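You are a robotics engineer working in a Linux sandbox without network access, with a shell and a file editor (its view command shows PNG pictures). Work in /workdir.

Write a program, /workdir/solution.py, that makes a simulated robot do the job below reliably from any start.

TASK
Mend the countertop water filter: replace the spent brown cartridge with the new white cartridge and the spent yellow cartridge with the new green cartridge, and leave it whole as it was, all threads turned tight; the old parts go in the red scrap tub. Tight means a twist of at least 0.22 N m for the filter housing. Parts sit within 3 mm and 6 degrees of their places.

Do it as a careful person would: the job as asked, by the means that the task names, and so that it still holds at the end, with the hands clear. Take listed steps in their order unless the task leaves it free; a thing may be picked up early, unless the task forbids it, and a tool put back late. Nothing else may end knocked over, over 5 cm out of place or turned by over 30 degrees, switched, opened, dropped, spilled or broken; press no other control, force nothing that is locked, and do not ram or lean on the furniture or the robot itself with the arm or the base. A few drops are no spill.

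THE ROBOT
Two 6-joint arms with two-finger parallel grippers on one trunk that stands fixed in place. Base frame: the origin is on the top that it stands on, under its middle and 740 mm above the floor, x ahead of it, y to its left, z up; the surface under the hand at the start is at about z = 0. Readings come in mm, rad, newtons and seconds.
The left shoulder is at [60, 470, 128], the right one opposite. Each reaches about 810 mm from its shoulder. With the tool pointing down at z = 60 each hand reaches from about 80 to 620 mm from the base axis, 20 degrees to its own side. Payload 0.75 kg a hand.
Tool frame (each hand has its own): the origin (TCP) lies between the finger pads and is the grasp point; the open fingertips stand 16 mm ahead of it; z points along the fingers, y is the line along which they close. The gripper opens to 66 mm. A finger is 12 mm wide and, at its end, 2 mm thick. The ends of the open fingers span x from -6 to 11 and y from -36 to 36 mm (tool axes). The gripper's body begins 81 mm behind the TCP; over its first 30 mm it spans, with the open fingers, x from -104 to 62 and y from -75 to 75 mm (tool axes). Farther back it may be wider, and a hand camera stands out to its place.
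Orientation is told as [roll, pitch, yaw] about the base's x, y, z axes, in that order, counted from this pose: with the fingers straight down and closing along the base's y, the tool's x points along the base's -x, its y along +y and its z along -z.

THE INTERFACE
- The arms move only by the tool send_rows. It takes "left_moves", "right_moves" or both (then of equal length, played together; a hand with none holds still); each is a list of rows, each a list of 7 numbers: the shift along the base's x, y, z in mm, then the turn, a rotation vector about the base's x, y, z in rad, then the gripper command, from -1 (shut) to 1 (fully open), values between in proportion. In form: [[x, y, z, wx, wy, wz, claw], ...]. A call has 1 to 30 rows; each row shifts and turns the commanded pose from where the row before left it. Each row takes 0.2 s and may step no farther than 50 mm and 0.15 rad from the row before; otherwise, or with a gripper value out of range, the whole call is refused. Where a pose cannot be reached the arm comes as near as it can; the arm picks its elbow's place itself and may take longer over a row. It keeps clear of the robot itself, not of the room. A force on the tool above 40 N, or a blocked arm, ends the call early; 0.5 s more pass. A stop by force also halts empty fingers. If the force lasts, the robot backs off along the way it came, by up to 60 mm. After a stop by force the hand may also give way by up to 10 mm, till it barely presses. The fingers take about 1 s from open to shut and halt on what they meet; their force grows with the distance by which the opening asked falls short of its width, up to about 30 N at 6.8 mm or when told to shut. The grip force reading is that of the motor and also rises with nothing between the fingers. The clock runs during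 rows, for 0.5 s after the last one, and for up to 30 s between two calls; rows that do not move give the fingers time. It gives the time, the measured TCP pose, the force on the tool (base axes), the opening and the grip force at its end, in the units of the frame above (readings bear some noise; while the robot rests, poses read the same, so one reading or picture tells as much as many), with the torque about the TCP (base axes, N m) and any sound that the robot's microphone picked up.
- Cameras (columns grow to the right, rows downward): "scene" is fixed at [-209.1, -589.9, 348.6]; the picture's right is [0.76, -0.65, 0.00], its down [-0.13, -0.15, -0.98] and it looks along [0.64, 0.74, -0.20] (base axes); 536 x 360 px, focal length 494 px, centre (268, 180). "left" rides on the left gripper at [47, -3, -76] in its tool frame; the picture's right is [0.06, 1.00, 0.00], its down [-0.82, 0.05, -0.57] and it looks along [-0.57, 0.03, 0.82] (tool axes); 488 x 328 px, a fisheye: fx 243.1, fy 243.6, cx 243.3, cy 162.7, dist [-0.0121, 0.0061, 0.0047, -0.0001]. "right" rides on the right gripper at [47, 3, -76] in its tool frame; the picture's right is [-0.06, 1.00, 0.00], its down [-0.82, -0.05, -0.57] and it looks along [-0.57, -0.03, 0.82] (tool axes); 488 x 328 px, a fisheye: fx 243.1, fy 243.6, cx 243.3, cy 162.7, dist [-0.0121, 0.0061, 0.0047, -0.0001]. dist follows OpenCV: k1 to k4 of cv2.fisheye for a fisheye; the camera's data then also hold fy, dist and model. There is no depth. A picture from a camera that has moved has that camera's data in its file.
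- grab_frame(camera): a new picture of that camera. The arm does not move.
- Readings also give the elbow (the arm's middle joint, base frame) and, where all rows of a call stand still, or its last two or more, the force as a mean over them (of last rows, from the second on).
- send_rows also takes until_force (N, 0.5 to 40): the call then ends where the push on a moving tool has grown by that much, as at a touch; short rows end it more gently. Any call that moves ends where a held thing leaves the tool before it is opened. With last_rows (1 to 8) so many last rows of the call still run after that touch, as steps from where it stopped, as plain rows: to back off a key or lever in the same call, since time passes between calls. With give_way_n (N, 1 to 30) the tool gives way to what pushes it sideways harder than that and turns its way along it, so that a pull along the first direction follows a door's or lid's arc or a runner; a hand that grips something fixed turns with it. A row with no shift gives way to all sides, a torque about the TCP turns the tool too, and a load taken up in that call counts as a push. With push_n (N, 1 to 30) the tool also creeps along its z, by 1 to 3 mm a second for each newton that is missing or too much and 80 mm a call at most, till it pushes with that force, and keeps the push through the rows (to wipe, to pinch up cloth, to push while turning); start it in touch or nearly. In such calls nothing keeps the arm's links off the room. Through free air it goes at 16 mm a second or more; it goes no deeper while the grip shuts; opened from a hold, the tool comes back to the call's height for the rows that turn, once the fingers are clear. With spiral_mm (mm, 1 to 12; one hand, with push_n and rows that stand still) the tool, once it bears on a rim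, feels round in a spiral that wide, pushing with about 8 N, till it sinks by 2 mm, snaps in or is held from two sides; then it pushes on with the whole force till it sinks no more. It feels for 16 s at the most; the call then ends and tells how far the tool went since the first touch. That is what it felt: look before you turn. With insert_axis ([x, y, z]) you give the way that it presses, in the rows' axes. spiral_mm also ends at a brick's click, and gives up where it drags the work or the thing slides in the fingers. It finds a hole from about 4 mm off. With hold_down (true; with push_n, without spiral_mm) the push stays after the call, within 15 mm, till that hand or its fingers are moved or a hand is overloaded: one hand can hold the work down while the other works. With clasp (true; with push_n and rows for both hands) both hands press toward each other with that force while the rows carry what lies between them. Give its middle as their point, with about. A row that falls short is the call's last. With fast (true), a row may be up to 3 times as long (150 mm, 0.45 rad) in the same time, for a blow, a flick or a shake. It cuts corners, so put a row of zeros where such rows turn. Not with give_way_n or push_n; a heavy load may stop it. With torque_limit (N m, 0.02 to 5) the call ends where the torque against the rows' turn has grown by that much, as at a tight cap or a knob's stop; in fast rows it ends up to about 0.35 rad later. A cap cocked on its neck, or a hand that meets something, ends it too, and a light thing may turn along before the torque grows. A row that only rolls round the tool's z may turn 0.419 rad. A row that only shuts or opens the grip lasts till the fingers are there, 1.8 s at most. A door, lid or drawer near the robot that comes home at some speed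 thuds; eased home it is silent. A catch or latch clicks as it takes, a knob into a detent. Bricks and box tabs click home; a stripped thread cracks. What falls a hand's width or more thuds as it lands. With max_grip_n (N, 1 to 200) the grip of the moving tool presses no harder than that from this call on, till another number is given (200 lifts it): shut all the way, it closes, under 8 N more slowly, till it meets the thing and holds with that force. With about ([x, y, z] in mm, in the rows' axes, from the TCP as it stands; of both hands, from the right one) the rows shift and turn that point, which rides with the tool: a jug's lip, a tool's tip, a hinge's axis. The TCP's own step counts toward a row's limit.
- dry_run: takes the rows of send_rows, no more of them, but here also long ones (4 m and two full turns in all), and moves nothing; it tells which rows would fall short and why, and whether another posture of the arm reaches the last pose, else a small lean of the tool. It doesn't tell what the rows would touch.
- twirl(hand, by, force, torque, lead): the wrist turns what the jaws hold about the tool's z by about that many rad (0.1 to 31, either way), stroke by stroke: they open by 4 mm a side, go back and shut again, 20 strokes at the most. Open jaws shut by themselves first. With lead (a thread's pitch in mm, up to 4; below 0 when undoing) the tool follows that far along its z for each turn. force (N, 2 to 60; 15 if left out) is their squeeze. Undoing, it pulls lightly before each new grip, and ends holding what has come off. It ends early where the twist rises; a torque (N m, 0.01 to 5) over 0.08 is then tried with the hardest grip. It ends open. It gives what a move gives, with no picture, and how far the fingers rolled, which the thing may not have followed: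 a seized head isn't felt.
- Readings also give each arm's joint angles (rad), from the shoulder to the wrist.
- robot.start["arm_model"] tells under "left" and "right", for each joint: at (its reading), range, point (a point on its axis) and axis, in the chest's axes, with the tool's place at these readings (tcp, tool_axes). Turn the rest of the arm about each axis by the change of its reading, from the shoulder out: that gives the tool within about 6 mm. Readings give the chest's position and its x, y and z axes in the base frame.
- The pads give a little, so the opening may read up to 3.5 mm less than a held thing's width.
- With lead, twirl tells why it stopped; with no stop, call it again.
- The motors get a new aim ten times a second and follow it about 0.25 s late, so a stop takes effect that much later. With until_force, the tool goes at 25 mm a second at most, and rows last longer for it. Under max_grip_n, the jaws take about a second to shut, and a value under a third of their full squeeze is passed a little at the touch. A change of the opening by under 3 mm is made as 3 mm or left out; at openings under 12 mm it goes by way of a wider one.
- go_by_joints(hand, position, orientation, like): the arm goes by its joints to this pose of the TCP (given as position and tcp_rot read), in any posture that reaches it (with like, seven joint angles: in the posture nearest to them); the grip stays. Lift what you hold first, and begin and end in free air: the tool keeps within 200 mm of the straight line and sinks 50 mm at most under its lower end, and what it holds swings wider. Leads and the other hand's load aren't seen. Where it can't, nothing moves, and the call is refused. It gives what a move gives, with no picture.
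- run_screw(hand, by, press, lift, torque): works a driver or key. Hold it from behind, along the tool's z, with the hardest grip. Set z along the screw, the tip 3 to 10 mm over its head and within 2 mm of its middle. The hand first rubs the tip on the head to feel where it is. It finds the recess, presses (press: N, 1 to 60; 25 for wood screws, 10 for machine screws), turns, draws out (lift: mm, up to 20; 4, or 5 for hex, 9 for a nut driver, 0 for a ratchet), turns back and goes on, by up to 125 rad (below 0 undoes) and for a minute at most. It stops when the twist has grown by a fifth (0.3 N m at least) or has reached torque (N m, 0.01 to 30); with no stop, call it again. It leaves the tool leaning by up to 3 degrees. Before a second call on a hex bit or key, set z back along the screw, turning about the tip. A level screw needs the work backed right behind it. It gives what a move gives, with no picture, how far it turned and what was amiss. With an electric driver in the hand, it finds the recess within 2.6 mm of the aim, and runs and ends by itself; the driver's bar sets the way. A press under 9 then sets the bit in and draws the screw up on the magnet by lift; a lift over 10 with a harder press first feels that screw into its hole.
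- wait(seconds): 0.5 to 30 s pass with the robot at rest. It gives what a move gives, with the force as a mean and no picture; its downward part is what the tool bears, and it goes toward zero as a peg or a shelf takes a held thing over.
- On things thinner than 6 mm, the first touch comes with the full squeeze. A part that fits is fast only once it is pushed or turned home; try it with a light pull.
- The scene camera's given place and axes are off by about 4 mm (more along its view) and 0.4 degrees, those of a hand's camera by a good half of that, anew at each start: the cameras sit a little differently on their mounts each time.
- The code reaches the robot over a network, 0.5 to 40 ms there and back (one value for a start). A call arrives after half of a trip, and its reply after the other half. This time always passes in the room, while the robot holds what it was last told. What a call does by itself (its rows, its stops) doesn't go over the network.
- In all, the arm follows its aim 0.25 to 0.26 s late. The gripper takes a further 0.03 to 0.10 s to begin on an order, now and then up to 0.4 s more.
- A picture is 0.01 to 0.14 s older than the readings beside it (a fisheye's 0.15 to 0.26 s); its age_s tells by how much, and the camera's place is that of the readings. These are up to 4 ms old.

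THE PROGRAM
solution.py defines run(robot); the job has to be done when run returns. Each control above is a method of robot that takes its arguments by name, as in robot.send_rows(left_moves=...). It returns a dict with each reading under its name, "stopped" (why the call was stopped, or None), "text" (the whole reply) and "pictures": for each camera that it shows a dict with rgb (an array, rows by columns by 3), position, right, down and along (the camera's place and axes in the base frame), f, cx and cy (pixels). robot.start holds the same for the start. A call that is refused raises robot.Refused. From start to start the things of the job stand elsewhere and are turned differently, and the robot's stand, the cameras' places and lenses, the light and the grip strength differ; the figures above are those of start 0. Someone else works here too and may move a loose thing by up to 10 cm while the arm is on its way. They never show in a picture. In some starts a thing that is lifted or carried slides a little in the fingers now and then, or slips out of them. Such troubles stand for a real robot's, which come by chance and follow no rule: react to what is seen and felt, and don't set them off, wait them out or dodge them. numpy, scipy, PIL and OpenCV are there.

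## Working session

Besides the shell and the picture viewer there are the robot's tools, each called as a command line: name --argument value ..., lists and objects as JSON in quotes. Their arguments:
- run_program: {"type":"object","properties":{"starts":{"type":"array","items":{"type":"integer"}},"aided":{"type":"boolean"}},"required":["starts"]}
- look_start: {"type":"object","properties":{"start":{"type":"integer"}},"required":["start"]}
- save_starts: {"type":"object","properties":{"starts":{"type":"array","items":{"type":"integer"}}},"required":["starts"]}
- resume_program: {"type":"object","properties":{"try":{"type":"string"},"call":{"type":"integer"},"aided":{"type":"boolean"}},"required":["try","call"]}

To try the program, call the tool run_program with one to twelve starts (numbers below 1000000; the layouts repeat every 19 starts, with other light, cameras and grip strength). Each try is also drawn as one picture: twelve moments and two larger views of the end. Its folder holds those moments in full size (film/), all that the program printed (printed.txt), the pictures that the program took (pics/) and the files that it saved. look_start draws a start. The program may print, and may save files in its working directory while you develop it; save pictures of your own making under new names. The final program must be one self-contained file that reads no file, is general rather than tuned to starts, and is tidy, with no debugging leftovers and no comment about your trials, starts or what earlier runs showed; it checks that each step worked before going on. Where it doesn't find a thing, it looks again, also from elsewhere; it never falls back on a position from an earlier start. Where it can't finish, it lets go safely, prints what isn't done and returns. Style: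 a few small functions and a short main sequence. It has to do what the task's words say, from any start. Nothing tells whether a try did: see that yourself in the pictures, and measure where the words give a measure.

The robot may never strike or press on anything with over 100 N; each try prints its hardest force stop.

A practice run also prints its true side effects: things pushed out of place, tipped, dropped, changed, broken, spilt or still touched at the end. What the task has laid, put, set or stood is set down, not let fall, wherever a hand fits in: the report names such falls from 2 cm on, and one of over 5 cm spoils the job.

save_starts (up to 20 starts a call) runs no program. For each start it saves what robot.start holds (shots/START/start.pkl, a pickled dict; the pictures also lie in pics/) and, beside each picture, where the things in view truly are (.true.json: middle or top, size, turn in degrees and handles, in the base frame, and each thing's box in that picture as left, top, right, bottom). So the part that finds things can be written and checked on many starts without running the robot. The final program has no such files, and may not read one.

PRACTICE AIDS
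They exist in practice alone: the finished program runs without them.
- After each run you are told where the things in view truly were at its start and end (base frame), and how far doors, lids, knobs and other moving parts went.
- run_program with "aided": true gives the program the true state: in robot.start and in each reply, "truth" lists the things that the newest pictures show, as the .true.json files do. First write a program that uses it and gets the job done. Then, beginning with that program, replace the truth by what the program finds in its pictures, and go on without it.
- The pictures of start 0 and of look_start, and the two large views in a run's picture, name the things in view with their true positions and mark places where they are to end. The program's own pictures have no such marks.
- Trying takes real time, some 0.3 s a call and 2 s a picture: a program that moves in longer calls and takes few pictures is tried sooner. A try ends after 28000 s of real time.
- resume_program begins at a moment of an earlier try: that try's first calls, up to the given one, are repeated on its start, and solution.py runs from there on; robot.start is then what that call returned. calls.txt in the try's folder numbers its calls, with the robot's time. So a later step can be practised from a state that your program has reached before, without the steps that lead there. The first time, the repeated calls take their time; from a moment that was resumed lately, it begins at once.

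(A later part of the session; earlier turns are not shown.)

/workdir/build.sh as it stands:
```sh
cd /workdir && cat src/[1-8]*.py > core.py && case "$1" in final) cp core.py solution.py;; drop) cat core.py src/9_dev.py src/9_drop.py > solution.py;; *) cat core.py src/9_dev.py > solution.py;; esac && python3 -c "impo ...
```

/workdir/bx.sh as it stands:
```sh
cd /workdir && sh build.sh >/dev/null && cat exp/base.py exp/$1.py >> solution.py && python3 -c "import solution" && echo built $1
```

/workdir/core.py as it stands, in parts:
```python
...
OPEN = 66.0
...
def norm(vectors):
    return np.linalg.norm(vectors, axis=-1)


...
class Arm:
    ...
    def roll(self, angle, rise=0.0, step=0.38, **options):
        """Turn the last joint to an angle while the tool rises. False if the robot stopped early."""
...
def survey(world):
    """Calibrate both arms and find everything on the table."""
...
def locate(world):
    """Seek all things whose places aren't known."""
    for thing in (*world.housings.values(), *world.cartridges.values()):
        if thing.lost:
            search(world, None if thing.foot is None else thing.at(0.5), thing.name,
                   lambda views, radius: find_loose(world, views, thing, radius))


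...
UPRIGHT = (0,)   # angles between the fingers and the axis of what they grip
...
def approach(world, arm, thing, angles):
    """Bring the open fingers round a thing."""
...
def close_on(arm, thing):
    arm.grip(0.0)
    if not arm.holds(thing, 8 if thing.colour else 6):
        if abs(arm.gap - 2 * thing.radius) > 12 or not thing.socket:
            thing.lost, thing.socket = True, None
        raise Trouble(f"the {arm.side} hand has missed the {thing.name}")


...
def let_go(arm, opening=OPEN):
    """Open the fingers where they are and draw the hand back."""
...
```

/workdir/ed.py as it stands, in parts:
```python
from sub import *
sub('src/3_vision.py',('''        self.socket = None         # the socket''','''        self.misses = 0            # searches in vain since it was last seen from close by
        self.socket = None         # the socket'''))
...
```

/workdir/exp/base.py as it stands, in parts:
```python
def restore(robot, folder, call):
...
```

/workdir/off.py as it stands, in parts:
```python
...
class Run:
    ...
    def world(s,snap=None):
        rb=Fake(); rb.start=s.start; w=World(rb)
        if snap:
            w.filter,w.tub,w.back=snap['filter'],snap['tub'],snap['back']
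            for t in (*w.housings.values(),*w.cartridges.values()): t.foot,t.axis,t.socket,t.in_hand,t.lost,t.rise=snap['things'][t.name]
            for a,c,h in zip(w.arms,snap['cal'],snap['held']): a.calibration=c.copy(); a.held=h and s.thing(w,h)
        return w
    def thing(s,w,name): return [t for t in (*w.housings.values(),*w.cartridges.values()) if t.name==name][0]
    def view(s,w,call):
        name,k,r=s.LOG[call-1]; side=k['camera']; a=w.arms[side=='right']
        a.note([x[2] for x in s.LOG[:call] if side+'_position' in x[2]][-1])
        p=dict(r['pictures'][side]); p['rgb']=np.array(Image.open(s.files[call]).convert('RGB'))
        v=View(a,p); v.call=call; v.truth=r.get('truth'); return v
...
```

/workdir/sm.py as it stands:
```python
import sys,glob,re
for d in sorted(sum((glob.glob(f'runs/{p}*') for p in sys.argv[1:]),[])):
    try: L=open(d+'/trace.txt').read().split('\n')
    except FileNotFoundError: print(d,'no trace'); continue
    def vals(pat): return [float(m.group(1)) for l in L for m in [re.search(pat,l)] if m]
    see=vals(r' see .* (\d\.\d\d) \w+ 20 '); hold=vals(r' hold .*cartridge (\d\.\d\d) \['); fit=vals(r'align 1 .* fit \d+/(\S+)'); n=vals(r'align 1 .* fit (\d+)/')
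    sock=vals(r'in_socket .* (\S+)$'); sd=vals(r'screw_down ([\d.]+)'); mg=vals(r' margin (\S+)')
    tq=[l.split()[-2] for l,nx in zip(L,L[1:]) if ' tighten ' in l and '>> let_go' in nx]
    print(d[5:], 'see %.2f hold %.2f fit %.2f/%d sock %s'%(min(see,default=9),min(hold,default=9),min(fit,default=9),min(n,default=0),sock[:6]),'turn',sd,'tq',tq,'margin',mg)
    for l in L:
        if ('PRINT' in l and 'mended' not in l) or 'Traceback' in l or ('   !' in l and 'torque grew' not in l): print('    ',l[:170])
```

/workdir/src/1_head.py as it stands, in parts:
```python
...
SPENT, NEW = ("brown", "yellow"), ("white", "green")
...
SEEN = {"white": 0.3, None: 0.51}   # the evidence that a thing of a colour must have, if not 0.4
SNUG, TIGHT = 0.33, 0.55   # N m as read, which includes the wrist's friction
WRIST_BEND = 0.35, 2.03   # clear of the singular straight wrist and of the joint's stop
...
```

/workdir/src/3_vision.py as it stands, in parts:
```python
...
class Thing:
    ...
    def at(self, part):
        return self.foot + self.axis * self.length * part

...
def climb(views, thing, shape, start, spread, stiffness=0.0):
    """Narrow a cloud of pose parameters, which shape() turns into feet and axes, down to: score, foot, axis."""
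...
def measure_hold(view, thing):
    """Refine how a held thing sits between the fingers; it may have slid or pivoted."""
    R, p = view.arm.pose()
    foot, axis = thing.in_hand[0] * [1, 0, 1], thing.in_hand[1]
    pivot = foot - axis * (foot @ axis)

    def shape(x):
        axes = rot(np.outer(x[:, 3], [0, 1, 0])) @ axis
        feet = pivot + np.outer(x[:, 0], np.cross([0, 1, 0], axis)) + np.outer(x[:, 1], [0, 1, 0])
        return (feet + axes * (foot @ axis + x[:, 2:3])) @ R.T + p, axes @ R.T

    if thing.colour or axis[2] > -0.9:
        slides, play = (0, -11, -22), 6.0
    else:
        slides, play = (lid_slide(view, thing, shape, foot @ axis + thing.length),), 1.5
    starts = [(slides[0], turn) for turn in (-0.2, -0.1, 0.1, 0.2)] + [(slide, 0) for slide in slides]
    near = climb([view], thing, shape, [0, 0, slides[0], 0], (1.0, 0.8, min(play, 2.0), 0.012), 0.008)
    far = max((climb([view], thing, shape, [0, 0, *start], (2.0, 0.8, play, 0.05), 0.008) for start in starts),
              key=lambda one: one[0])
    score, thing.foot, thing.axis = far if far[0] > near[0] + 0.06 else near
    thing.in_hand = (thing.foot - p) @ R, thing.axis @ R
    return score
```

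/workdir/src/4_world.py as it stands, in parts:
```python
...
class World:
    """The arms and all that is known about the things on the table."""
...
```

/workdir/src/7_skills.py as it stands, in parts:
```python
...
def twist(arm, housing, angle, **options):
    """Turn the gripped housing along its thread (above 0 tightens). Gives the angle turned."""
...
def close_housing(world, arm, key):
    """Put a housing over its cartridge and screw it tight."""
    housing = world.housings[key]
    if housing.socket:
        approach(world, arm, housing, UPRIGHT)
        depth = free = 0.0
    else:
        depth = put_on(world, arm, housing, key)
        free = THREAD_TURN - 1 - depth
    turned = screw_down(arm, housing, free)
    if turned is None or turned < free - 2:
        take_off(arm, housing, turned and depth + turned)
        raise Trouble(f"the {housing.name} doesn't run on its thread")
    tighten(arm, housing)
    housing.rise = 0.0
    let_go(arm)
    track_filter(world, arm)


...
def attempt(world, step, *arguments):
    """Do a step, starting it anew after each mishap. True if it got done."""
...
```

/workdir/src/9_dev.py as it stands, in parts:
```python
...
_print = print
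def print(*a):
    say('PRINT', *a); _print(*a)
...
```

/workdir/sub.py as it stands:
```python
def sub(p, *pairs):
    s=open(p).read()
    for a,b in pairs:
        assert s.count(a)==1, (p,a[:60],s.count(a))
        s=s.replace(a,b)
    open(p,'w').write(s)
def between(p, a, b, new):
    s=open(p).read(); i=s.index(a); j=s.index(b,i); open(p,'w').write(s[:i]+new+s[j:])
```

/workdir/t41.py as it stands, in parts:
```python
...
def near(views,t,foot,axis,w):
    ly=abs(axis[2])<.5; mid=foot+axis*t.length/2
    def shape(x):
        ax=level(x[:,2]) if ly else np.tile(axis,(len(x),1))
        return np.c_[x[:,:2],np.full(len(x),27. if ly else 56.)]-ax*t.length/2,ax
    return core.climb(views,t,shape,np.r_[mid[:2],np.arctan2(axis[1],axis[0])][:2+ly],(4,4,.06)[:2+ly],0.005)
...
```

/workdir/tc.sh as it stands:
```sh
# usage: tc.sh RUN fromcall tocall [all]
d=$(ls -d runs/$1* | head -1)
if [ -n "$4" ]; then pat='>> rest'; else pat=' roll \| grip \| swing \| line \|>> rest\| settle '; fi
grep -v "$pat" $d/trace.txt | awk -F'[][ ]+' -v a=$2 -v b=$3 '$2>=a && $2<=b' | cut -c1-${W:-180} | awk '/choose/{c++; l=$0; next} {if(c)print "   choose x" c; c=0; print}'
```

View /workdir/v/m.png

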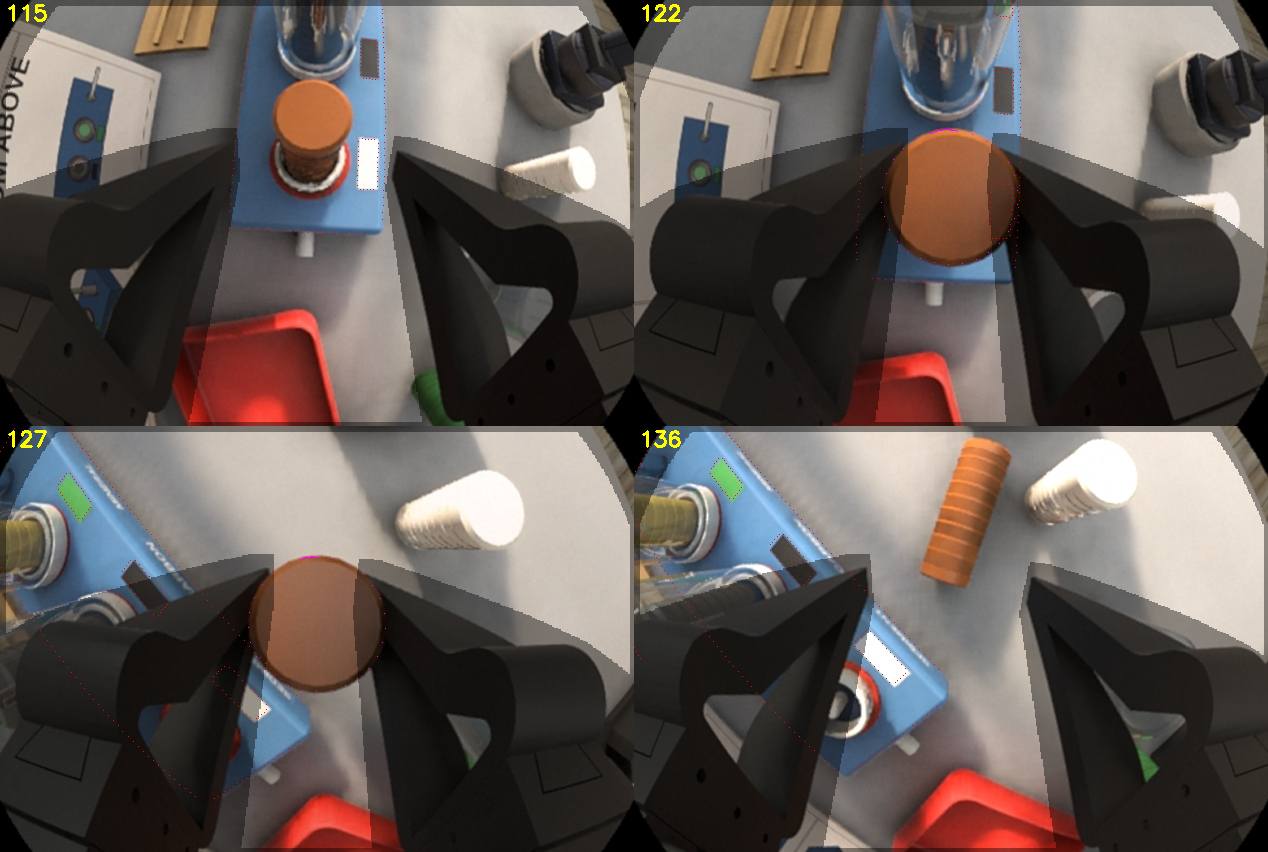

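```bash
cd /workdir && cat > /tmp/ed4.py <<'EOF'
from sub import *
sub('src/3_vision.py',
("""    score, thing.foot, thing.axis = far if far[0] > near[0] + 0.06 else near
""", """    best = far if far[0] > near[0] + 0.06 else near
    if thing.colour and all(norm(np.cross(view.eye - place, way)) < thing.radius + 4
                            for place, way in (best[1:], (p + R @ foot, R @ axis))):   # end on, its slant doesn't show
        best = climb([view], thing, shape, np.zeros(4), (1.5, 0.8, play, 0.001), 0.008)
    score, thing.foot, thing.axis = best
"""))
EOF
python3 /tmp/ed4.py && sh build.sh && cat > t43.py <<'EOF'
from off import *
import os
for d in sorted(sum((glob.glob(f'runs/{p}*') for p in sys.argv[1:]),[])):
    if not os.path.exists(d+'/log.pkl'): continue
    r=Run(d)
    for s in r.SNAP:
        if s['kind']!='hold' or 'housing' in s['thing']: continue
        ih=s['things'][s['thing']][3]; a=np.degrees(np.arctan2(ih[1][0],-ih[1][2]))
        if not 10<a<50: continue
        w=r.world(s); t=r.thing(w,s['thing']); v=r.view(w,s['views'][0]); f0=t.in_hand[0]
        sc=measure_hold(v,t); T=[x for x in v.truth or [] if t.colour in x['name'] and 'centre' in x]
        print(d[5:],s['call'],t.colour,'%.1f -> %.1f %.2f'%(a,np.degrees(t.grip_angle),sc),f0,t.in_hand[0],'tilt %.0f'%np.degrees(np.arccos(t.axis[2])),(T[0]['tilt'],t.at(.5)-T[0]['centre']) if T else '')
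EOF
python3 t43.py 027 030 031 034 | cut -c1-170 | head -50
```

```text
1638 core.py
027_start19 124 brown 37.2 -> 37.2 0.80 [-47.3  -0.   62.5] [-48.4  -0.1  62.4] tilt 1 (0, array([ 1.6,  2.1, -0.2]))
027_start19 129 brown 37.1 -> 37.0 0.55 [-48.2  -0.1  62.5] [-48.3   0.2  62.8] tilt 71 (71, array([1. , 1.2, 0. ]))
027_start20 126 brown 37.3 -> 37.3 0.80 [-50.1   0.   63.9] [-50.6  -1.1  64.4] tilt 1 (1, array([-0.4,  1.2, -0.3]))
027_start20 132 brown 37.2 -> 37.2 0.69 [-50.6  -1.   64.6] [-50.6   0.6  66.3] tilt 71 (69, array([-0.7, -1.4, -0.2]))
027_start20 288 yellow 37.7 -> 37.7 0.79 [-50.    0.   61.3] [-50.    0.4  62.3] tilt 0 (1, array([-5.4,  0.4, -1.7]))
027_start20 294 yellow 42.8 -> 42.8 0.87 [-55.8   0.   57.3] [-55.8   0.1  57. ] tilt 71 (66, array([-0. ,  1.4,  3.9]))
027_start22 330 yellow 37.2 -> 37.2 0.63 [-48.3  -0.   62.8] [-49.4   0.2  62. ] tilt 2 (2, array([ 1.3,  1.7, -0.5]))
027_start22 335 yellow 43.8 -> 43.9 0.62 [-56.6  -0.   54.5] [-56.2  -0.5  53.6] tilt 71 (64, array([ 3.5, -0.8,  4.3]))
027_start24 319 yellow 37.3 -> 37.3 0.71 [-46.9  -0.   62. ] [-47.   -0.2  62.2] tilt 2 (2, array([ 4. , -1.1,  0. ]))
027_start24 324 yellow 43.8 -> 43.8 0.69 [-54.3   0.2  55.4] [-54.1   0.3  54.7] tilt 71 (65, array([5.7, 1.6, 4.9]))
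027_start27 124 brown 37.1 -> 37.1 0.78 [-47.8   0.   62.6] [-47.6   0.2  62.3] tilt 1 (1, array([-6.4, -1.9,  1.3]))
027_start27 129 brown 36.6 -> 36.6 0.74 [-47.    0.   62.8] [-46.1   0.1  61.1] tilt 70 (71, array([-2.5, -2.1,  1. ]))
027_start27 284 yellow 37.6 -> 37.6 0.80 [-48.8   0.   63.3] [-48.8   0.3  62.1] tilt 1 (1, array([-9.8, -1.6,  0.7]))
027_start27 290 yellow 37.5 -> 37.5 0.74 [-48.8   0.3  62.4] [-49.2   0.2  62.6] tilt 71 (71, array([-1. , -2.2,  1.6]))
030_start41 382 yellow 36.9 -> 36.9 0.77 [-47.3   0.   64.8] [-47.1   0.2  64.6] tilt 1 (2, array([ 3.3, -0.3,  0.5]))
030_start41 387 yellow 36.7 -> 36.7 0.75 [-46.8   0.1  64.9] [-46.8  -0.1  63.4] tilt 71 (71, array([ 3.2, -0.4, -0.6]))
030_start50 211 brown 41.2 -> 41.3 0.71 [-56.    0.1  65.3] [-56.2   0.6  65.1] tilt 0 (13, array([-12.9,  -0.5,  -6.9]))
030_start52 174 brown 37.5 -> 37.5 0.78 [-50.1  -0.   63.8] [-50.6   0.4  64.5] tilt 1 (1, array([ 3. ,  1.3, -1.6]))
030_start52 179 brown 37.7 -> 37.7 0.12 [-50.8   0.4  64.1] [-49.9   1.1  62.7] tilt 70 (70, array([ 1.9, -2.5,  0.7]))
030_start52 357 yellow 37.7 -> 37.7 0.76 [-49.1  -0.   62.4] [-49.7   0.8  63.2] tilt 0 (2, array([ 4. ,  1.4, -0.7]))
030_start52 362 yellow 38.1 -> 38.1 0.13 [-50.1   1.   62.5] [-50.6  -1.   60.5] tilt 70 (70, array([ 3.6, -3.2,  1.9]))
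031_start53 121 brown 37.6 -> 37.6 0.77 [-50.3  -0.   62.7] [-49.6   0.   64.7] tilt 0 (1, array([ 0.4, -0.2, -1.4]))
031_start53 126 brown 43.5 -> 43.5 0.85 [-56.2  -0.6  58.1] [-55.7  -0.6  57.4] tilt 71 (65, array([ 3.4, -0.9,  4.7]))
031_start54 142 brown 37.1 -> 37.1 0.72 [-47.8   0.   63.8] [-48.6  -0.5  64.8] tilt 1 (0, array([ 6.9,  3.5, -1.1]))
031_start54 146 brown 43.9 -> 43.9 0.67 [-55.9  -0.3  57. ] [-56.8   0.7  60.4] tilt 71 (64, array([ 6.7, -2.1,  2.2]))
031_start57 137 brown 37.8 -> 37.8 0.72 [-51.    0.   65.3] [-52.7  -0.2  67.2] tilt 0 (1, array([ 2.8,  0.4, -3.4]))
031_start57 143 brown 26.5 -> 26.5 0.69 [-37.6  -0.1  76.5] [-38.6  -0.4  79.6] tilt 71 (82, array([ -1.6,  -0.4, -11.7]))
031_start57 296 yellow 37.4 -> 37.4 0.70 [-51.8  -0.   68.2] [-52.5   0.2  68.8] tilt 1 (1, array([-1.2, -0. , -0.2]))
031_start57 302 yellow 25.9 -> 25.9 0.72 [-37.5   0.   78.9] [-38.1   1.3  80.9] tilt 71 (82, array([  0.9,  -0.6, -12.2]))
031_start58 134 brown 37.6 -> 37.6 0.80 [-50.8  -0.   64.1] [-51.6   0.4  64. ] tilt 1 (0, array([-1. ,  1.6, -1.7]))
031_start58 140 brown 37.4 -> 37.4 0.70 [-51.3   0.4  64.1] [-52.1   0.4  66.7] tilt 71 (70, array([ 0.5, -1.2, -0.9]))
031_start58 293 yellow 37.1 -> 37.1 0.79 [-47.5   0.   62.7] [-47.9   0.5  64.2] tilt 1 (0, array([-0.3,  0.6, -1.4]))
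031_start58 299 yellow 36.9 -> 36.9 0.75 [-47.6   0.5  64.2] [-47.6   0.7  63.8] tilt 71 (71, array([0.7, 0.2, 0.8]))
031_start59 369 yellow 37.1 -> 37.1 0.79 [-48.9   0.   64.3] [-49.2  -0.2  64.5] tilt 1 (1, array([ 1.3, -4. , -0.2]))
031_start59 376 yellow 42.9 -> 43.0 0.77 [-55.7   0.   58.1] [-55.6   0.2  57.3] tilt 71 (64, array([-1.9,  1.6,  4.4]))
031_start60 397 yellow 37.4 -> 37.3 0.64 [-48.9   0.   63.2] [-48.3  -0.4  62.3] tilt 1 (1, array([ 3.3,  0.2, -0.3]))
031_start60 402 yellow 43.2 -> 43.2 0.71 [-54.9   0.   55.9] [-54.5   0.3  55.3] tilt 71 (64, array([ 2.9, -1.6,  3.4]))
034_start100 307 yellow 37.5 -> 37.5 0.72 [-48.3   0.   62.2] [-48.5  -0.4  62.1] tilt 1 
034_start100 312 yellow 43.3 -> 43.3 0.80 [-55.1  -0.1  56.2] [-55.   -0.2  55.6] tilt 70 
034_start103 122 brown 36.9 -> 36.9 0.81 [-47.2  -0.   63. ] [-48.9   0.6  62. ] tilt 1 
034_start103 127 brown 19.9 -> 20.0 0.85 [-25.6   0.3  74.3] [-26.1   0.5  74.3] tilt 1 
034_start103 324 yellow 37.1 -> 37.1 0.72 [-45.5   0.   60.1] [-46.3   1.1  61.6] tilt 1 
034_start103 330 yellow 42.7 -> 42.8 0.78 [-52.6   0.4  55.9] [-52.8   0.2  55.6] tilt 71 
034_start108 320 yellow 37.1 -> 37.1 0.79 [-47.8  -0.   63.2] [-47.2   0.7  60.2] tilt 2 
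034_start108 325 yellow 36.8 -> 36.8 0.73 [-47.2   0.6  61.1] [-47.1   0.6  60.6] tilt 70 
034_start109 127 brown 37.5 -> 37.5 0.80 [-49.8  -0.   63.6] [-50.3   0.2  63.7] tilt 1 
034_start109 132 brown 37.6 -> 37.6 0.28 [-50.4   0.3  63.4] [-49.5   0.7  61.4] tilt 71 
034_start109 311 yellow 37.4 -> 37.5 0.78 [-49.2   0.   63.2] [-49.1   0.1  63.3] tilt 2 
034_start109 316 yellow 43.2 -> 43.2 0.86 [-55.5  -0.   56.9] [-55.4   0.1  56.7] tilt 71 
```

```bash
cd /workdir && grep -l -i "crack" runs/*/trace.txt runs/*/printed.txt 2>/dev/null | head; for s in 100 102 105 106 108; do grep -h -B3 -A0 " tighten " runs/034_start$s/trace.txt | grep "tighten\|screw_down" | awk '{printf "%s %s %s; ", $3,$4,$5} END{print ""}'; done; grep -h " tighten " runs/0[23]*/trace.txt | awk '{print $5}' | sort -n | tail -8 | tr '\n' ' '; grep -h -B6 " screw_down" runs/034_start100/trace.txt | head -8 | cut -c1-200; grep -h " roll l" runs/034_start100/trace.txt | sed -n '16,24p' | cut -c1-170
```

```text
screw_down 18.06 ; tighten -0.000 0.25; tighten 0.015 1.08; screw_down 18.03 ; tighten 0.014 0.42; tighten 0.031 0.46; tighten 0.035 0.85; 
screw_down 18.06 ; tighten -0.000 0.54; tighten 0.027 1.01; screw_down 18.01 ; tighten 0.002 0.72; 
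screw_down 18.05 ; tighten -0.002 0.44; tighten 0.025 1.09; screw_down 18.01 ; tighten 0.000 0.64; 
screw_down 18.04 ; tighten -0.002 0.19; tighten 0.014 1.11; screw_down 18.05 ; tighten 0.005 0.5; tighten 0.030 0.83; 
screw_down 18.06 ; tighten 0.009 0.55; tighten 0.035 0.63; screw_down 18.05 ; tighten 0.008 0.5; tighten 0.028 0.53; tighten 0.037 0.71; 
1.11 1.11 1.14 1.22 1.25 1.29 1.37 1.41 [212 t=352]        roll l 1 p [304.1  13.2 136.5] tip z 136.5  F [-0.7, 2.4, 0.7] T [-0.43, 0.42, 0.16] j6 -2.85 gap 53.2 True
[213 t=353]        grip l 1 p [304.3  12.8 136.5] tip z 136.5  F [0.1, -1.2, 0.8] T [0.13, 0.01, 0.12] j6 -2.85 gap 66.1 
[214 t=357]        roll l 1 p [302.5  11.9 141. ] tip z 141.0  F [-0.1, -0.7, 0.1] T [0.14, 0.01, -0.16] j6 2.83 gap 66.1 True
[215 t=358]        grip l 1 p [304.8  11.9 141. ] tip z 141.0  F [-2.7, 6.6, 0.2] T [-0.13, -0.48, 0.0] j6 2.84 gap 52.5 
[216 t=363]    ! send_rows stopped in row 15 (left hand): the torque grew by the amount asked; the commanded pose is now the measured one stopped in row 15 (left hand): the torque grew by the amount a
[216 t=363]        roll l 1 p [305.3  12.9 140.5] tip z 140.5  F [-0.4, 5.0, 0.4] T [-0.06, -0.06, -0.87] j6 1.81 gap 52.5 False
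[216 t=363]     screw_down 18.06
--
[90 t=160]        roll l 1 p [305.3  12.3 150.1] tip z 150.1  F [4.6, -8.6, 2.8] T [0.08, -0.47, -0.17] j6 2.83 gap 53.2 True
[92 t=165]        roll l 1 p [305.2  12.  147.4] tip z 147.4  F [4.2, -9.3, 2.9] T [0.11, 0.02, 0.15] j6 -2.84 gap 66.1 True
[94 t=170]        roll l 1 p [304.   13.4 148.9] tip z 148.9  F [-3.9, 7.3, -4.8] T [-0.07, 0.09, -0.15] j6 2.84 gap 52.1 True
[198 t=318]        roll l 1 p [303.1  11.9 146.4] tip z 52.1  F [-1.9, 2.1, -1.1] T [-0.08, -0.24, 0.19] j6 1.20 gap 52.1 False
[199 t=320]        roll l 1 p [304.4  13.6 145.2] tip z 145.2  F [4.8, -8.4, 6.9] T [-0.17, 0.62, 0.21] j6 0.20 gap 52.1 True
[201 t=322]        roll l 1 p [302.8  11.2 142.6] tip z 142.6  F [6.1, -10.8, 1.9] T [0.12, 0.0, -0.16] j6 2.83 gap 66.1 True
[203 t=329]        roll l 1 p [305.1  12.7 139.6] tip z 139.6  F [-0.1, 2.2, 0.3] T [-0.55, 0.34, 0.17] j6 -2.85 gap 52.8 True
[205 t=334]        roll l 1 p [303.5  12.3 140.5] tip z 140.5  F [0.4, 0.5, -0.6] T [0.14, 0.0, -0.1] j6 2.82 gap 66.1 True
[207 t=340]        roll l 1 p [303.7  13.  138.4] tip z 138.4  F [-0.8, 2.3, 0.8] T [-0.66, 0.46, 0.18] j6 -2.84 gap 52.5 True
```

```bash
cd /workdir && cat > exp/e7.py <<'EOF'
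def _run(robot):
    w = restore(robot, FOLDER, CALL)
    for a in w.arms: a.opening = OPEN; a.synced = False
    for arm, key in ((w.arms[0], 'brown'), (w.arms[1], 'yellow'), (w.arms[0], 'black')):
        h = w.housings[key]; approach(w, arm, h, UPRIGHT)
        out = []
        for _ in range(3): arm.roll(arm.command[5] - arm.spin * 0.02); out.append(arm.torque)
        _print(key, 'free wrist', out); close_on(arm, h); first = arm.angles[5]; out = []
        for _ in range(14):
            arm.roll(arm.command[5] - arm.spin * 0.012); out.append((round(float(arm.spin * (arm.angles[5] - first)), 3), arm.torque))
        _print(key, 'undoing', out); let_go(arm)
FOLDER, CALL = '034_start108', 448
EOF
sh bx.sh e7; tail -3 runs/034_start108/calls.txt | cut -c1-150
```

```text
built e7
446 742.3 s send_rows
447 749.0 s send_rows
448 751.7 s send_rows
```

resume_program --try "034_start108" --call 448 --aided true

```text
start 108: the program ran to its end; ended at 817 s after 59 calls; force stops 0; side effects: none; picture: runs/035_start108/film.png
truly, at the start (base frame, mm): red seal middle [200.0, 15.0, 40.0], turned -90.0 degrees; white cartridge middle [47.0, -85.0, 48.0], turned -126.0 degrees; red seal middle [200.0, -70.0, 40.0], turned -90.0 degrees; black cartridge middle [200.0, -70.0, 86.0], turned -90.0 degrees; red seal middle [200.0, -155.0, 40.0], turned -90.0 degrees; green cartridge middle [97.0, 135.0, 48.0], turned -121.0 degrees; filter housing middle [200.0, 15.0, 98.0], turned -90.0 degrees; filter housing middle [200.0, -70.0, 98.0], turned -90.0 degrees; filter housing middle [200.0, -155.0, 98.0], turned -90.0 degrees; filter spout middle [200.0, -265.0, 125.0], turned -90.0 degrees; spent brown cartridge middle [200.0, 15.0,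 86.0], turned -90.0 degrees; spent yellow cartridge middle [200.0, -155.0, 86.0], turned -90.0 degrees; red scrap tub top [280.0, 198.0, 4.0], turned -101.0 degrees; leaflet middle [517.0, 63.0, 133.0], turned -90.0 degrees; seal board middle [340.0, -240.0, 13.0], turned -90.0 degrees; red scrap tub middle [280.0, 198.0, 20.0], turned -101.0 degrees
truly, at the end (base frame, mm): red seal middle [200.0, 14.0, 40.0], turned -90.0 degrees; white cartridge middle [199.0, 13.0, 86.0], turned -155.0 degrees; red seal middle [199.0, -71.0, 40.0], turned -90.0 degrees; black cartridge middle [199.0, -71.0, 86.0], turned -90.0 degrees; red seal middle [199.0, -156.0, 40.0], turned -90.0 degrees; green cartridge middle [199.0, -155.0, 86.0], turned -134.0 degrees; filter housing middle [200.0, 14.0, 98.0], turned 44.0 degrees; filter housing middle [199.0, -71.0, 98.0], turned -90.0 degrees; filter housing middle [199.0, -156.0, 98.0], turned -154.0 degrees; filter spout middle [199.0, -266.0, 125.0], turned -90.0 degrees; spent brown cartridge middle [250.0, 210.0, 21.0], turned -13.0 degrees; spent yellow cartridge middle [306.0, 188.0, 21.0], turned 166.0 degrees; red scrap tub top [280.0, 198.0, 4.0], turned -101.0 degrees; filter base middle [199.0, -92.0, 30.0], turned -90.0 degrees; seal board middle [340.0, -240.0, 13.0], turned -90.0 degrees; red scrap tub middle [280.0, 198.0, 20.0], turned -101.0 degrees
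brown free wrist [-0.08, -0.06, -0.1]
brown undoing [(-0.0, -0.39), (-0.005, -0.57), (-0.019, -0.58), (-0.032, -0.57), (-0.049, -0.39), (-0.06, -0.33), (-0.074, -0.27), (-0.089, -0.26), (-0.105, -0.2), (-0.114, -0.17), (-0.129, -0.15), (-0.138, -0.14), (-0.156, -0.13), (-0.164, -0.12)]
yellow free wrist [-0.12, -0.13, -0.14]
yellow undoing [(0.0, -0.33), (-0.013, -0.52), (-0.03, -0.4), (-0.042, -0.35), (-0.053, -0.27), (-0.06, -0.42), (-0.077, -0.34), (-0.088, -0.33), (-0.103, -0.28), (-0.11, -0.43), (-0.131, -0.3), (-0.145, -0.28), (-0.157, -0.22), (-0.163, -0.27)]
Traceback (most recent call last):
  File "solution.py", line 1724, in run
    try: _run(Proxy(robot))
         ~~~~^^^^^^^^^^^^^^
  File "solution.py", line 1753, in _run
    h = w.housings[key]; approach(w, arm, h, UPRIGHT)
                         ~~~~~~~~^^^^^^^^^^^^^^^^^^^^
  File "solution.py", line 1221, in approach
    raise Trouble(f"the {arm.side} hand can't get at the {thing.name}")
<run_path>.Trouble: the left hand can't get at the housing of the black cartridge

calls 59 time 817.3 cpu 1
```

```bash
cd /workdir && cat > /tmp/ed5.py <<'EOF'
from sub import *
sub('src/1_head.py', ("SNUG, TIGHT = 0.33, 0.55   #", "SNUG, TIGHT, FIRM = 0.33, 0.55, 0.75   #"))
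sub('src/7_skills.py', ("""    for _ in range(3):
        for _ in range(10):
            twist(arm, housing, 0.04)
            if arm.torque > TIGHT:
                return
""", """    for _ in range(3):
        tight_steps = 0
        for _ in range(14):
            twist(arm, housing, 0.03)
            tight_steps += arm.torque > TIGHT
            if arm.torque > FIRM or tight_steps == 3:
                return
"""))
EOF
python3 /tmp/ed5.py; cat > exp/e8.py <<'EOF'
def _run(robot):
    w = World(robot); survey(w); locate(w)
    for arm, key in zip(w.arms, SPENT):
        h = w.housings[key]
        def undo(tag):
            approach(w, arm, h, UPRIGHT); out = []
            for _ in range(3): arm.roll(arm.command[5] - arm.spin * 0.02); out.append(arm.torque)
            free = np.mean(out); close_on(arm, h); out = []
            for _ in range(10): arm.roll(arm.command[5] - arm.spin * 0.012); out.append(round(free - arm.torque, 2))
            _print(key, tag, *out); let_go(arm)
        undo('as found'); h.rise = 1.0
        attempt(w, open_housing, arm, key); attempt(w, close_housing, arm, key); undo('refitted')
EOF
sh bx.sh e8
```

```text
built e8
```

run_program --starts '[65,66,67,68]' --aided true

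```text
start 65: the program ran to its end; ended at 574 s after 361 calls; force stops 0; side effects: none; picture: runs/036_start65/film.png
truly, at the start (base frame, mm): red seal middle [250.0, 115.0, 40.0], turned -90.0 degrees; white cartridge middle [56.0, 112.0, 48.0], turned -65.0 degrees; red seal middle [250.0, 30.0, 40.0], turned -90.0 degrees; black cartridge middle [250.0, 30.0, 86.0], turned -90.0 degrees; red seal middle [250.0, -55.0, 40.0], turned -90.0 degrees; green cartridge middle [130.0, 305.0, 48.0], turned -124.0 degrees; filter housing middle [250.0, 115.0, 98.0], turned -90.0 degrees; filter housing middle [250.0, 30.0, 98.0], turned -90.0 degrees; filter housing middle [250.0, -55.0, 98.0], turned -90.0 degrees; filter spout middle [250.0, -165.0, 125.0], turned -90.0 degrees; spent brown cartridge middle [250.0, 115.0, 86.0], turned -90.0 degrees; spent yellow cartridge middle [250.0, -55.0, 86.0], turned -90.0 degrees; red scrap tub top [281.0, 319.0, 4.0], turned -75.0 degrees; leaflet middle [489.0, 240.0, 133.0], turned -90.0 degrees; seal board middle [390.0, -140.0, 13.0], turned -90.0 degrees; red scrap tub middle [281.0, 319.0, 20.0], turned -75.0 degrees
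truly, at the end (base frame, mm): red seal middle [250.0, 114.0, 40.0], turned -90.0 degrees; white cartridge middle [56.0, 112.0, 48.0], turned -65.0 degrees; red seal middle [249.0, 29.0, 40.0], turned -90.0 degrees; black cartridge middle [249.0, 29.0, 86.0], turned -90.0 degrees; red seal middle [249.0, -56.0, 40.0], turned -89.0 degrees; green cartridge middle [130.0, 305.0, 48.0], turned -124.0 degrees; filter housing middle [250.0, 114.0, 98.0], turned 34.0 degrees; filter housing middle [249.0, 29.0, 98.0], turned -90.0 degrees; filter housing middle [249.0, -56.0, 98.0], turned -103.0 degrees; filter spout middle [249.0, -166.0, 125.0], turned -90.0 degrees; spent brown cartridge middle [250.0, 114.0, 86.0], turned -90.0 degrees; spent yellow cartridge middle [249.0, -56.0, 86.0], turned -90.0 degrees; red scrap tub top [281.0, 319.0, 4.0], turned -75.0 degrees; filter base middle [249.0, 8.0, 30.0], turned -90.0 degrees; seal board middle [390.0, -140.0, 13.0], turned -90.0 degrees; red scrap tub middle [281.0, 319.0, 20.0], turned -75.0 degrees
brown as found 0.21 0.29 0.25 0.17 0.15 0.12 0.08 0.06 0.05 0.02
brown refitted 0.25 0.5 0.4 0.22 0.16 0.12 0.08 0.08 0.06 0.08
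yellow as found 0.3 0.31 0.23 0.2 0.1 0.14 0.1 0.03 0.02 0.05
yellow refitted 0.17 0.7 0.75 0.81 0.86 0.83 0.84 0.75 0.64 0.48
calls 361 time 574.1 cpu 37

start 66: the program ran to its end; ended at 562 s after 368 calls; force stops 0; side effects: none; picture: runs/036_start66/film.png
truly, at the start (base frame, mm): red seal middle [300.0, 15.0, 40.0], turned -90.0 degrees; white cartridge middle [117.0, 273.0, 48.0], turned -3.0 degrees; red seal middle [300.0, -70.0, 40.0], turned -90.0 degrees; black cartridge middle [300.0, -70.0, 86.0], turned -90.0 degrees; red seal middle [300.0, -155.0, 40.0], turned -90.0 degrees; green cartridge middle [207.0, 203.0, 48.0], turned 79.0 degrees; filter housing middle [300.0, 15.0, 98.0], turned -90.0 degrees; filter housing middle [300.0, -70.0, 98.0], turned -90.0 degrees; filter housing middle [300.0, -155.0, 98.0], turned -90.0 degrees; filter spout middle [300.0, -265.0, 125.0], turned -90.0 degrees; spent brown cartridge middle [300.0, 15.0, 86.0], turned -90.0 degrees; spent yellow cartridge middle [300.0, -155.0, 86.0], turned -90.0 degrees; red scrap tub top [343.0, 214.0, 4.0], turned -97.0 degrees; seal board middle [440.0, -240.0, 13.0], turned -90.0 degrees; red scrap tub middle [343.0, 214.0, 20.0], turned -97.0 degrees; leaflet middle [569.0, 149.0, 133.0], turned -101.0 degrees
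truly, at the end (base frame, mm): red seal middle [299.0, 15.0, 40.0], turned -90.0 degrees; white cartridge middle [117.0, 273.0, 48.0], turned -3.0 degrees; red seal middle [299.0, -70.0, 40.0], turned -90.0 degrees; black cartridge middle [300.0, -70.0, 86.0], turned -90.0 degrees; red seal middle [299.0, -155.0, 40.0], turned -90.0 degrees; green cartridge middle [207.0, 203.0, 48.0], turned 79.0 degrees; filter housing middle [299.0, 15.0, 98.0], turned 78.0 degrees; filter housing middle [299.0, -70.0, 98.0], turned -90.0 degrees; filter housing middle [299.0, -155.0, 98.0], turned -102.0 degrees; filter spout middle [299.0, -265.0, 125.0], turned -90.0 degrees; spent brown cartridge middle [299.0, 15.0, 86.0], turned -90.0 degrees; spent yellow cartridge middle [300.0, -155.0, 86.0], turned -90.0 degrees; red scrap tub top [343.0, 214.0, 4.0], turned -97.0 degrees; filter base middle [299.0, -91.0, 30.0], turned -90.0 degrees; seal board middle [440.0, -240.0, 13.0], turned -90.0 degrees; red scrap tub middle [343.0, 214.0, 20.0], turned -97.0 degrees
brown as found 0.25 0.31 0.24 0.17 0.14 0.13 0.12 0.04 0.04 0.03
brown refitted 0.44 0.56 0.43 0.21 0.17 0.15 0.13 0.14 0.08 0.05
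yellow as found 0.27 0.33 0.32 0.26 0.26 0.2 0.17 0.1 0.13 0.04
yellow refitted 0.6 0.64 0.53 0.31 0.21 0.19 0.13 0.12 0.09 0.1
calls 368 time 562.1 cpu 26

start 67: the program ran to its end; ended at 619 s after 398 calls; force stops 0; side effects: none; picture: runs/036_start67/film.png
truly, at the start (base frame, mm): red seal middle [300.0, 15.0, 40.0], turned -90.0 degrees; white cartridge middle [79.0, 61.0, 48.0], turned 50.0 degrees; red seal middle [300.0, -70.0, 40.0], turned -90.0 degrees; black cartridge middle [300.0, -70.0, 86.0], turned -90.0 degrees; red seal middle [300.0, -155.0, 40.0], turned -90.0 degrees; green cartridge middle [136.0, 136.0, 48.0], turned -40.0 degrees; filter housing middle [300.0, 15.0, 98.0], turned -90.0 degrees; filter housing middle [300.0, -70.0, 98.0], turned -90.0 degrees; filter housing middle [300.0, -155.0, 98.0], turned -90.0 degrees; filter spout middle [300.0, -264.0, 125.0], turned -90.0 degrees; spent brown cartridge middle [300.0, 15.0, 86.0], turned -90.0 degrees; spent yellow cartridge middle [300.0, -155.0, 86.0], turned -90.0 degrees; red scrap tub top [307.0, 211.0, 4.0], turned -85.0 degrees; seal board middle [440.0, -240.0, 13.0], turned -90.0 degrees; red scrap tub middle [307.0, 211.0, 20.0], turned -85.0 degrees; leaflet middle [549.0, 154.0, 133.0], turned -90.0 degrees
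truly, at the end (base frame, mm): red seal middle [300.0, 15.0, 40.0], turned -90.0 degrees; white cartridge middle [79.0, 61.0, 48.0], turned 50.0 degrees; red seal middle [300.0, -70.0, 40.0], turned -90.0 degrees; black cartridge middle [300.0, -70.0, 86.0], turned -90.0 degrees; red seal middle [300.0, -155.0, 40.0], turned -89.0 degrees; green cartridge middle [136.0, 136.0, 48.0], turned -40.0 degrees; filter housing middle [300.0, 15.0, 98.0], turned 11.0 degrees; filter housing middle [300.0, -70.0, 98.0], turned -90.0 degrees; filter housing middle [300.0, -155.0, 98.0], turned -92.0 degrees; filter spout middle [300.0, -265.0, 125.0], turned -90.0 degrees; spent brown cartridge middle [300.0, 15.0, 86.0], turned -90.0 degrees; spent yellow cartridge middle [300.0, -155.0, 86.0], turned -90.0 degrees; red scrap tub top [307.0, 211.0, 4.0], turned -85.0 degrees; filter base middle [300.0, -91.0, 30.0], turned -90.0 degrees; seal board middle [440.0, -240.0, 13.0], turned -90.0 degrees; red scrap tub middle [307.0, 211.0, 20.0], turned -85.0 degrees
brown as found 0.35 0.3 0.27 0.2 0.1 0.12 0.08 0.08 0.06 0.01
Mishap: the housing of the brown cartridge has left the left hand
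brown refitted 0.29 0.55 0.62 0.36 0.26 0.16 0.12 0.08 0.07 0.04
yellow as found 0.32 0.33 0.23 0.25 0.2 0.1 0.15 0.09 0.02 0.06
yellow refitted 0.39 0.61 0.5 0.27 0.3 0.55 0.61 0.71 0.75 0.81
calls 398 time 618.7 cpu 31

start 68: the program ran to its end; ended at 740 s after 414 calls; force stops 0; side effects: none; picture: runs/036_start68/film.png
truly, at the start (base frame, mm): red seal middle [300.0, 15.0, 40.0], turned -90.0 degrees; white cartridge middle [55.0, 131.0, 48.0], turned 120.0 degrees; red seal middle [300.0, -70.0, 40.0], turned -90.0 degrees; black cartridge middle [300.0, -70.0, 86.0], turned -90.0 degrees; red seal middle [300.0, -155.0, 40.0], turned -90.0 degrees; green cartridge middle [202.0, 193.0, 48.0], turned 34.0 degrees; filter housing middle [300.0, 15.0, 98.0], turned -90.0 degrees; filter housing middle [300.0, -70.0, 98.0], turned -90.0 degrees; filter housing middle [300.0, -155.0, 98.0], turned -90.0 degrees; filter spout middle [300.0, -265.0, 125.0], turned -90.0 degrees; spent brown cartridge middle [300.0, 15.0, 86.0], turned -90.0 degrees; spent yellow cartridge middle [300.0, -155.0, 86.0], turned -90.0 degrees; red scrap tub top [328.0, 207.0, 4.0], turned -84.0 degrees; filter base middle [300.0, -91.0, 30.0], turned -90.0 degrees; seal board middle [440.0, -240.0, 13.0], turned -90.0 degrees; red scrap tub middle [328.0, 207.0, 20.0], turned -84.0 degrees
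truly, at the end (base frame, mm): red seal middle [298.0, 12.0, 40.0], turned -91.0 degrees; white cartridge middle [55.0, 131.0, 48.0], turned 120.0 degrees; red seal middle [297.0, -73.0, 40.0], turned -91.0 degrees; black cartridge middle [297.0, -73.0, 86.0], turned -91.0 degrees; red seal middle [295.0, -158.0, 40.0], turned -90.0 degrees; green cartridge middle [202.0, 193.0, 48.0], turned 34.0 degrees; filter housing middle [298.0, 12.0, 98.0], turned 18.0 degrees; filter housing middle [297.0, -73.0, 98.0], turned -91.0 degrees; filter housing middle [295.0, -158.0, 98.0], turned 135.0 degrees; filter spout middle [293.0, -268.0, 125.0], turned -91.0 degrees; spent brown cartridge middle [298.0, 12.0, 86.0], turned -91.0 degrees; spent yellow cartridge middle [295.0, -159.0, 86.0], turned -88.0 degrees; red scrap tub top [328.0, 207.0, 4.0], turned -84.0 degrees; filter base middle [296.0, -94.0, 30.0], turned -91.0 degrees; seal board middle [440.0, -240.0, 13.0], turned -90.0 degrees; red scrap tub middle [328.0, 207.0, 20.0], turned -84.0 degrees
brown as found 0.27 0.41 0.3 0.22 0.18 0.12 0.06 0.11 0.05 0.11
brown refitted 0.1 0.36 0.24 0.43 0.68 0.59 0.54 0.47 0.45 0.45
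yellow as found 0.29 0.26 0.22 0.14 0.18 0.15 0.06 0.05 0.07 0.03
Mishap: the right arm was stopped: stopped in row 14 (right hand): the held thing left the tool; the commanded pose is now the measured one
yellow refitted 0.27 0.33 0.59 0.37 0.25 0.24 0.53 0.57 0.54 0.5
calls 414 time 739.8 cpu 39
```

```bash
cd /workdir && grep -h " screw_down " runs/02[4-9]*/trace.txt runs/03*/trace.txt | awk '{print $4}' | sort -n | uniq -c | awk '{printf "%s×%s ", $2,$1}'; echo; python3 sm.py 036 | cut -c1-200;  W=200 sh tc.sh 036_start68 300 400 | grep -v "choose x\|tighten" | sed 's/  */ /g' | head -40
```

```text
0.03×1 0.13×3 0.14×4 0.15×1 17.92×1 17.94×1 17.95×1 17.96×1 17.97×4 17.98×4 17.99×4 18.00×5 18.01×6 18.02×12 18.03×5 18.04×8 18.05×7 18.06×9 18.07×4 18.08×2 18.09×2 18.10×1 18.11×2 18.12×2 18.13×1 18.14×2 18.16×1 18.17×1 18.66×1 18.96×2 18.97×2 18.99×2 19.01×1 19.04×1 19.05×2 19.07×2 19.26×1 19.30×1 19.32×2 19.34×4 19.36×1 19.39×1 19.41×1 19.42×1 19.44×1 19.51×1 19.71×1 19.73×1 19.86×1 20.02×1 20.54×1 20.75×1 21.77×1 
036_start65 see 0.60 hold 0.57 fit 0.77/82 sock [] turn [0.14, 17.97, 0.13, 18.02] tq ['0.78', '1.17'] margin []
036_start66 see 0.65 hold 0.72 fit 0.82/92 sock [] turn [0.14, 18.06, 0.13, 17.98] tq ['0.83', '0.82'] margin []
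036_start67 see 0.58 hold 0.62 fit 0.82/100 sock [0.41] turn [0.15, 18.12, 0.14, 18.05] tq ['0.96', '0.78'] margin []
     [147 t=225] PRINT Mishap: the housing of the brown cartridge has left the left hand
     [148 t=226]    ! send_rows stopped in row 1 (left hand): the held thing left the tool; the commanded pose is now the measured one stopped in row 1 (left hand): the held t
036_start68 see 0.65 hold 0.64 fit 0.84/97 sock [] turn [0.14, 17.99, 0.13, 19.01, 18.07] tq ['0.62', '0.77'] margin []
     [266 t=437]    ! send_rows stopped in row 14 (right hand): the held thing left the tool; the commanded pose is now the measured one stopped in row 14 (right hand): the he
     [266 t=437] PRINT Mishap: the right arm was stopped: stopped in row 14 (right hand): the held thing left the tool; the commanded pose is now the measured one
[302 t=548] ! send_rows stopped in row 26 (right hand): the torque grew by the amount asked; the commanded pose is now the measured one stopped in row 26 (right hand): the torque grew by the amount
[302 t=548] screw_down 19.01
[302 t=548] >> take_off right housing of the yellow cartridge
[321 t=592] hold housing of the yellow cartridge 0.72 [-0.5 0.4 98.7] 0.4 gap 53.0 est [ 296.4 -164.8 209.6] tilt 1.2 err [-0.6 -1.8 -0.4] truetilt 2
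[321 t=592] >> park right
[328 t=611] hold housing of the yellow cartridge 0.64 [-0.9 0.3 99.1] 0.6 gap 53.0 est [ 141.8 -167.5 96.7] tilt 0.1 err [-1.2 -1.5 -0.3] truetilt 1
[331 t=615] lower r 2 p [ 143.7 -166.7 98.9] tip z -0.2 F [2.2, 2.9, 9.8] T [-0.41, 0.07, -0.1] j6 0.75 gap 53.0 -0.19558133618038198
[331 t=615] >> let_go right
[336 t=620] see housing of the yellow cartridge 0.66 standing 20 [ 142.4 -166.5 0. ]
[336 t=620] track housing of the yellow cartridge est [ 142.4 -166.5 56. ] tilt 0.0 err [-3.6 -2.5 0. ] truetilt 0
[336 t=620] >> close_housing right yellow
[336 t=620] >> put_on right housing of the yellow cartridge yellow
[336 t=620] >> pick right housing of the yellow cartridge
[338 t=622] see housing of the yellow cartridge 0.65 standing 20 [ 142.8 -166.2 0. ]
[338 t=622] track housing of the yellow cartridge est [ 142.8 -166.2 56. ] tilt 0.0 err [-3.2 -2.2 0. ] truetilt 0
[345 t=630] hold housing of the yellow cartridge 0.72 [ 0.2 0.4 95. ] -0.0 gap 52.6 est [ 143.2 -166.4 98.9] tilt 0.3 err [-2.8 -1.4 1.9] truetilt 0
[350 t=639] hold housing of the yellow cartridge 0.78 [ 0.1 -0.3 94.5] 0.1 gap 52.6 est [ 296.4 -158.7 201.4] tilt 0.2 err [-2.6 -2.7 1.4] truetilt 0
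[350 t=639] align 1 True filter [295.3 -75.9] -1.1 fit 216/0.92 err [-1.7 -2.9]
[355 t=646] hold housing of the yellow cartridge 0.85 [ 0.7 -0.3 94.5] -0.1 gap 52.6 est [ 289.6 -161.7 120.2] tilt 0.6 err [-3.4 -2.7 1.2] truetilt 0
[355 t=646] align 1 True filter [295.1 -76. ] -1.1 fit 176/0.98 err [-1.9 -3. ]
[360 t=652] lower r 2 p [ 292.3 -160.2 147.1] tip z 52.6 F [2.0, 2.1, 13.4] T [-0.61, 0.25, -0.04] j6 0.90 gap 52.6 1.5979459379076246
[361 t=653] ! send_rows stopped in row 3 (right hand): the torque grew by the amount asked; the commanded pose is now the measured one stopped in row 3 (right hand): the torque grew by the amount a
[361 t=653] on_thread True [ 291.8 -159.9 51.7] 0.12 est [ 289.6 -161.7 120.2] tilt 0.6 err [-5.4 -3.7 13.2] truetilt 0
[379 t=700] ! send_rows stopped in row 15 (right hand): the torque grew by the amount asked; the commanded pose is now the measured one stopped in row 15 (right hand): the torque grew by the amount
[379 t=700] screw_down 18.07
[382 t=703] >> let_go right
[387 t=708] align 1 True filter [294.4 -75.7] -1.2 fit 102/0.89 err [-2.6 -2.7]
[392 t=718] align 1 True filter [294.9 -75.9] -1.2 fit 226/0.93 err [-2.1 -2.9]
```

```bash
cd /workdir && python3 - <<'EOF'
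from sub import *
sub('src/7_skills.py', ("if turned is None or turned < free - 2:", "if turned is None or turned < free - 0.2:"))
EOF
sh build.sh
```

```text
1640 core.py
```

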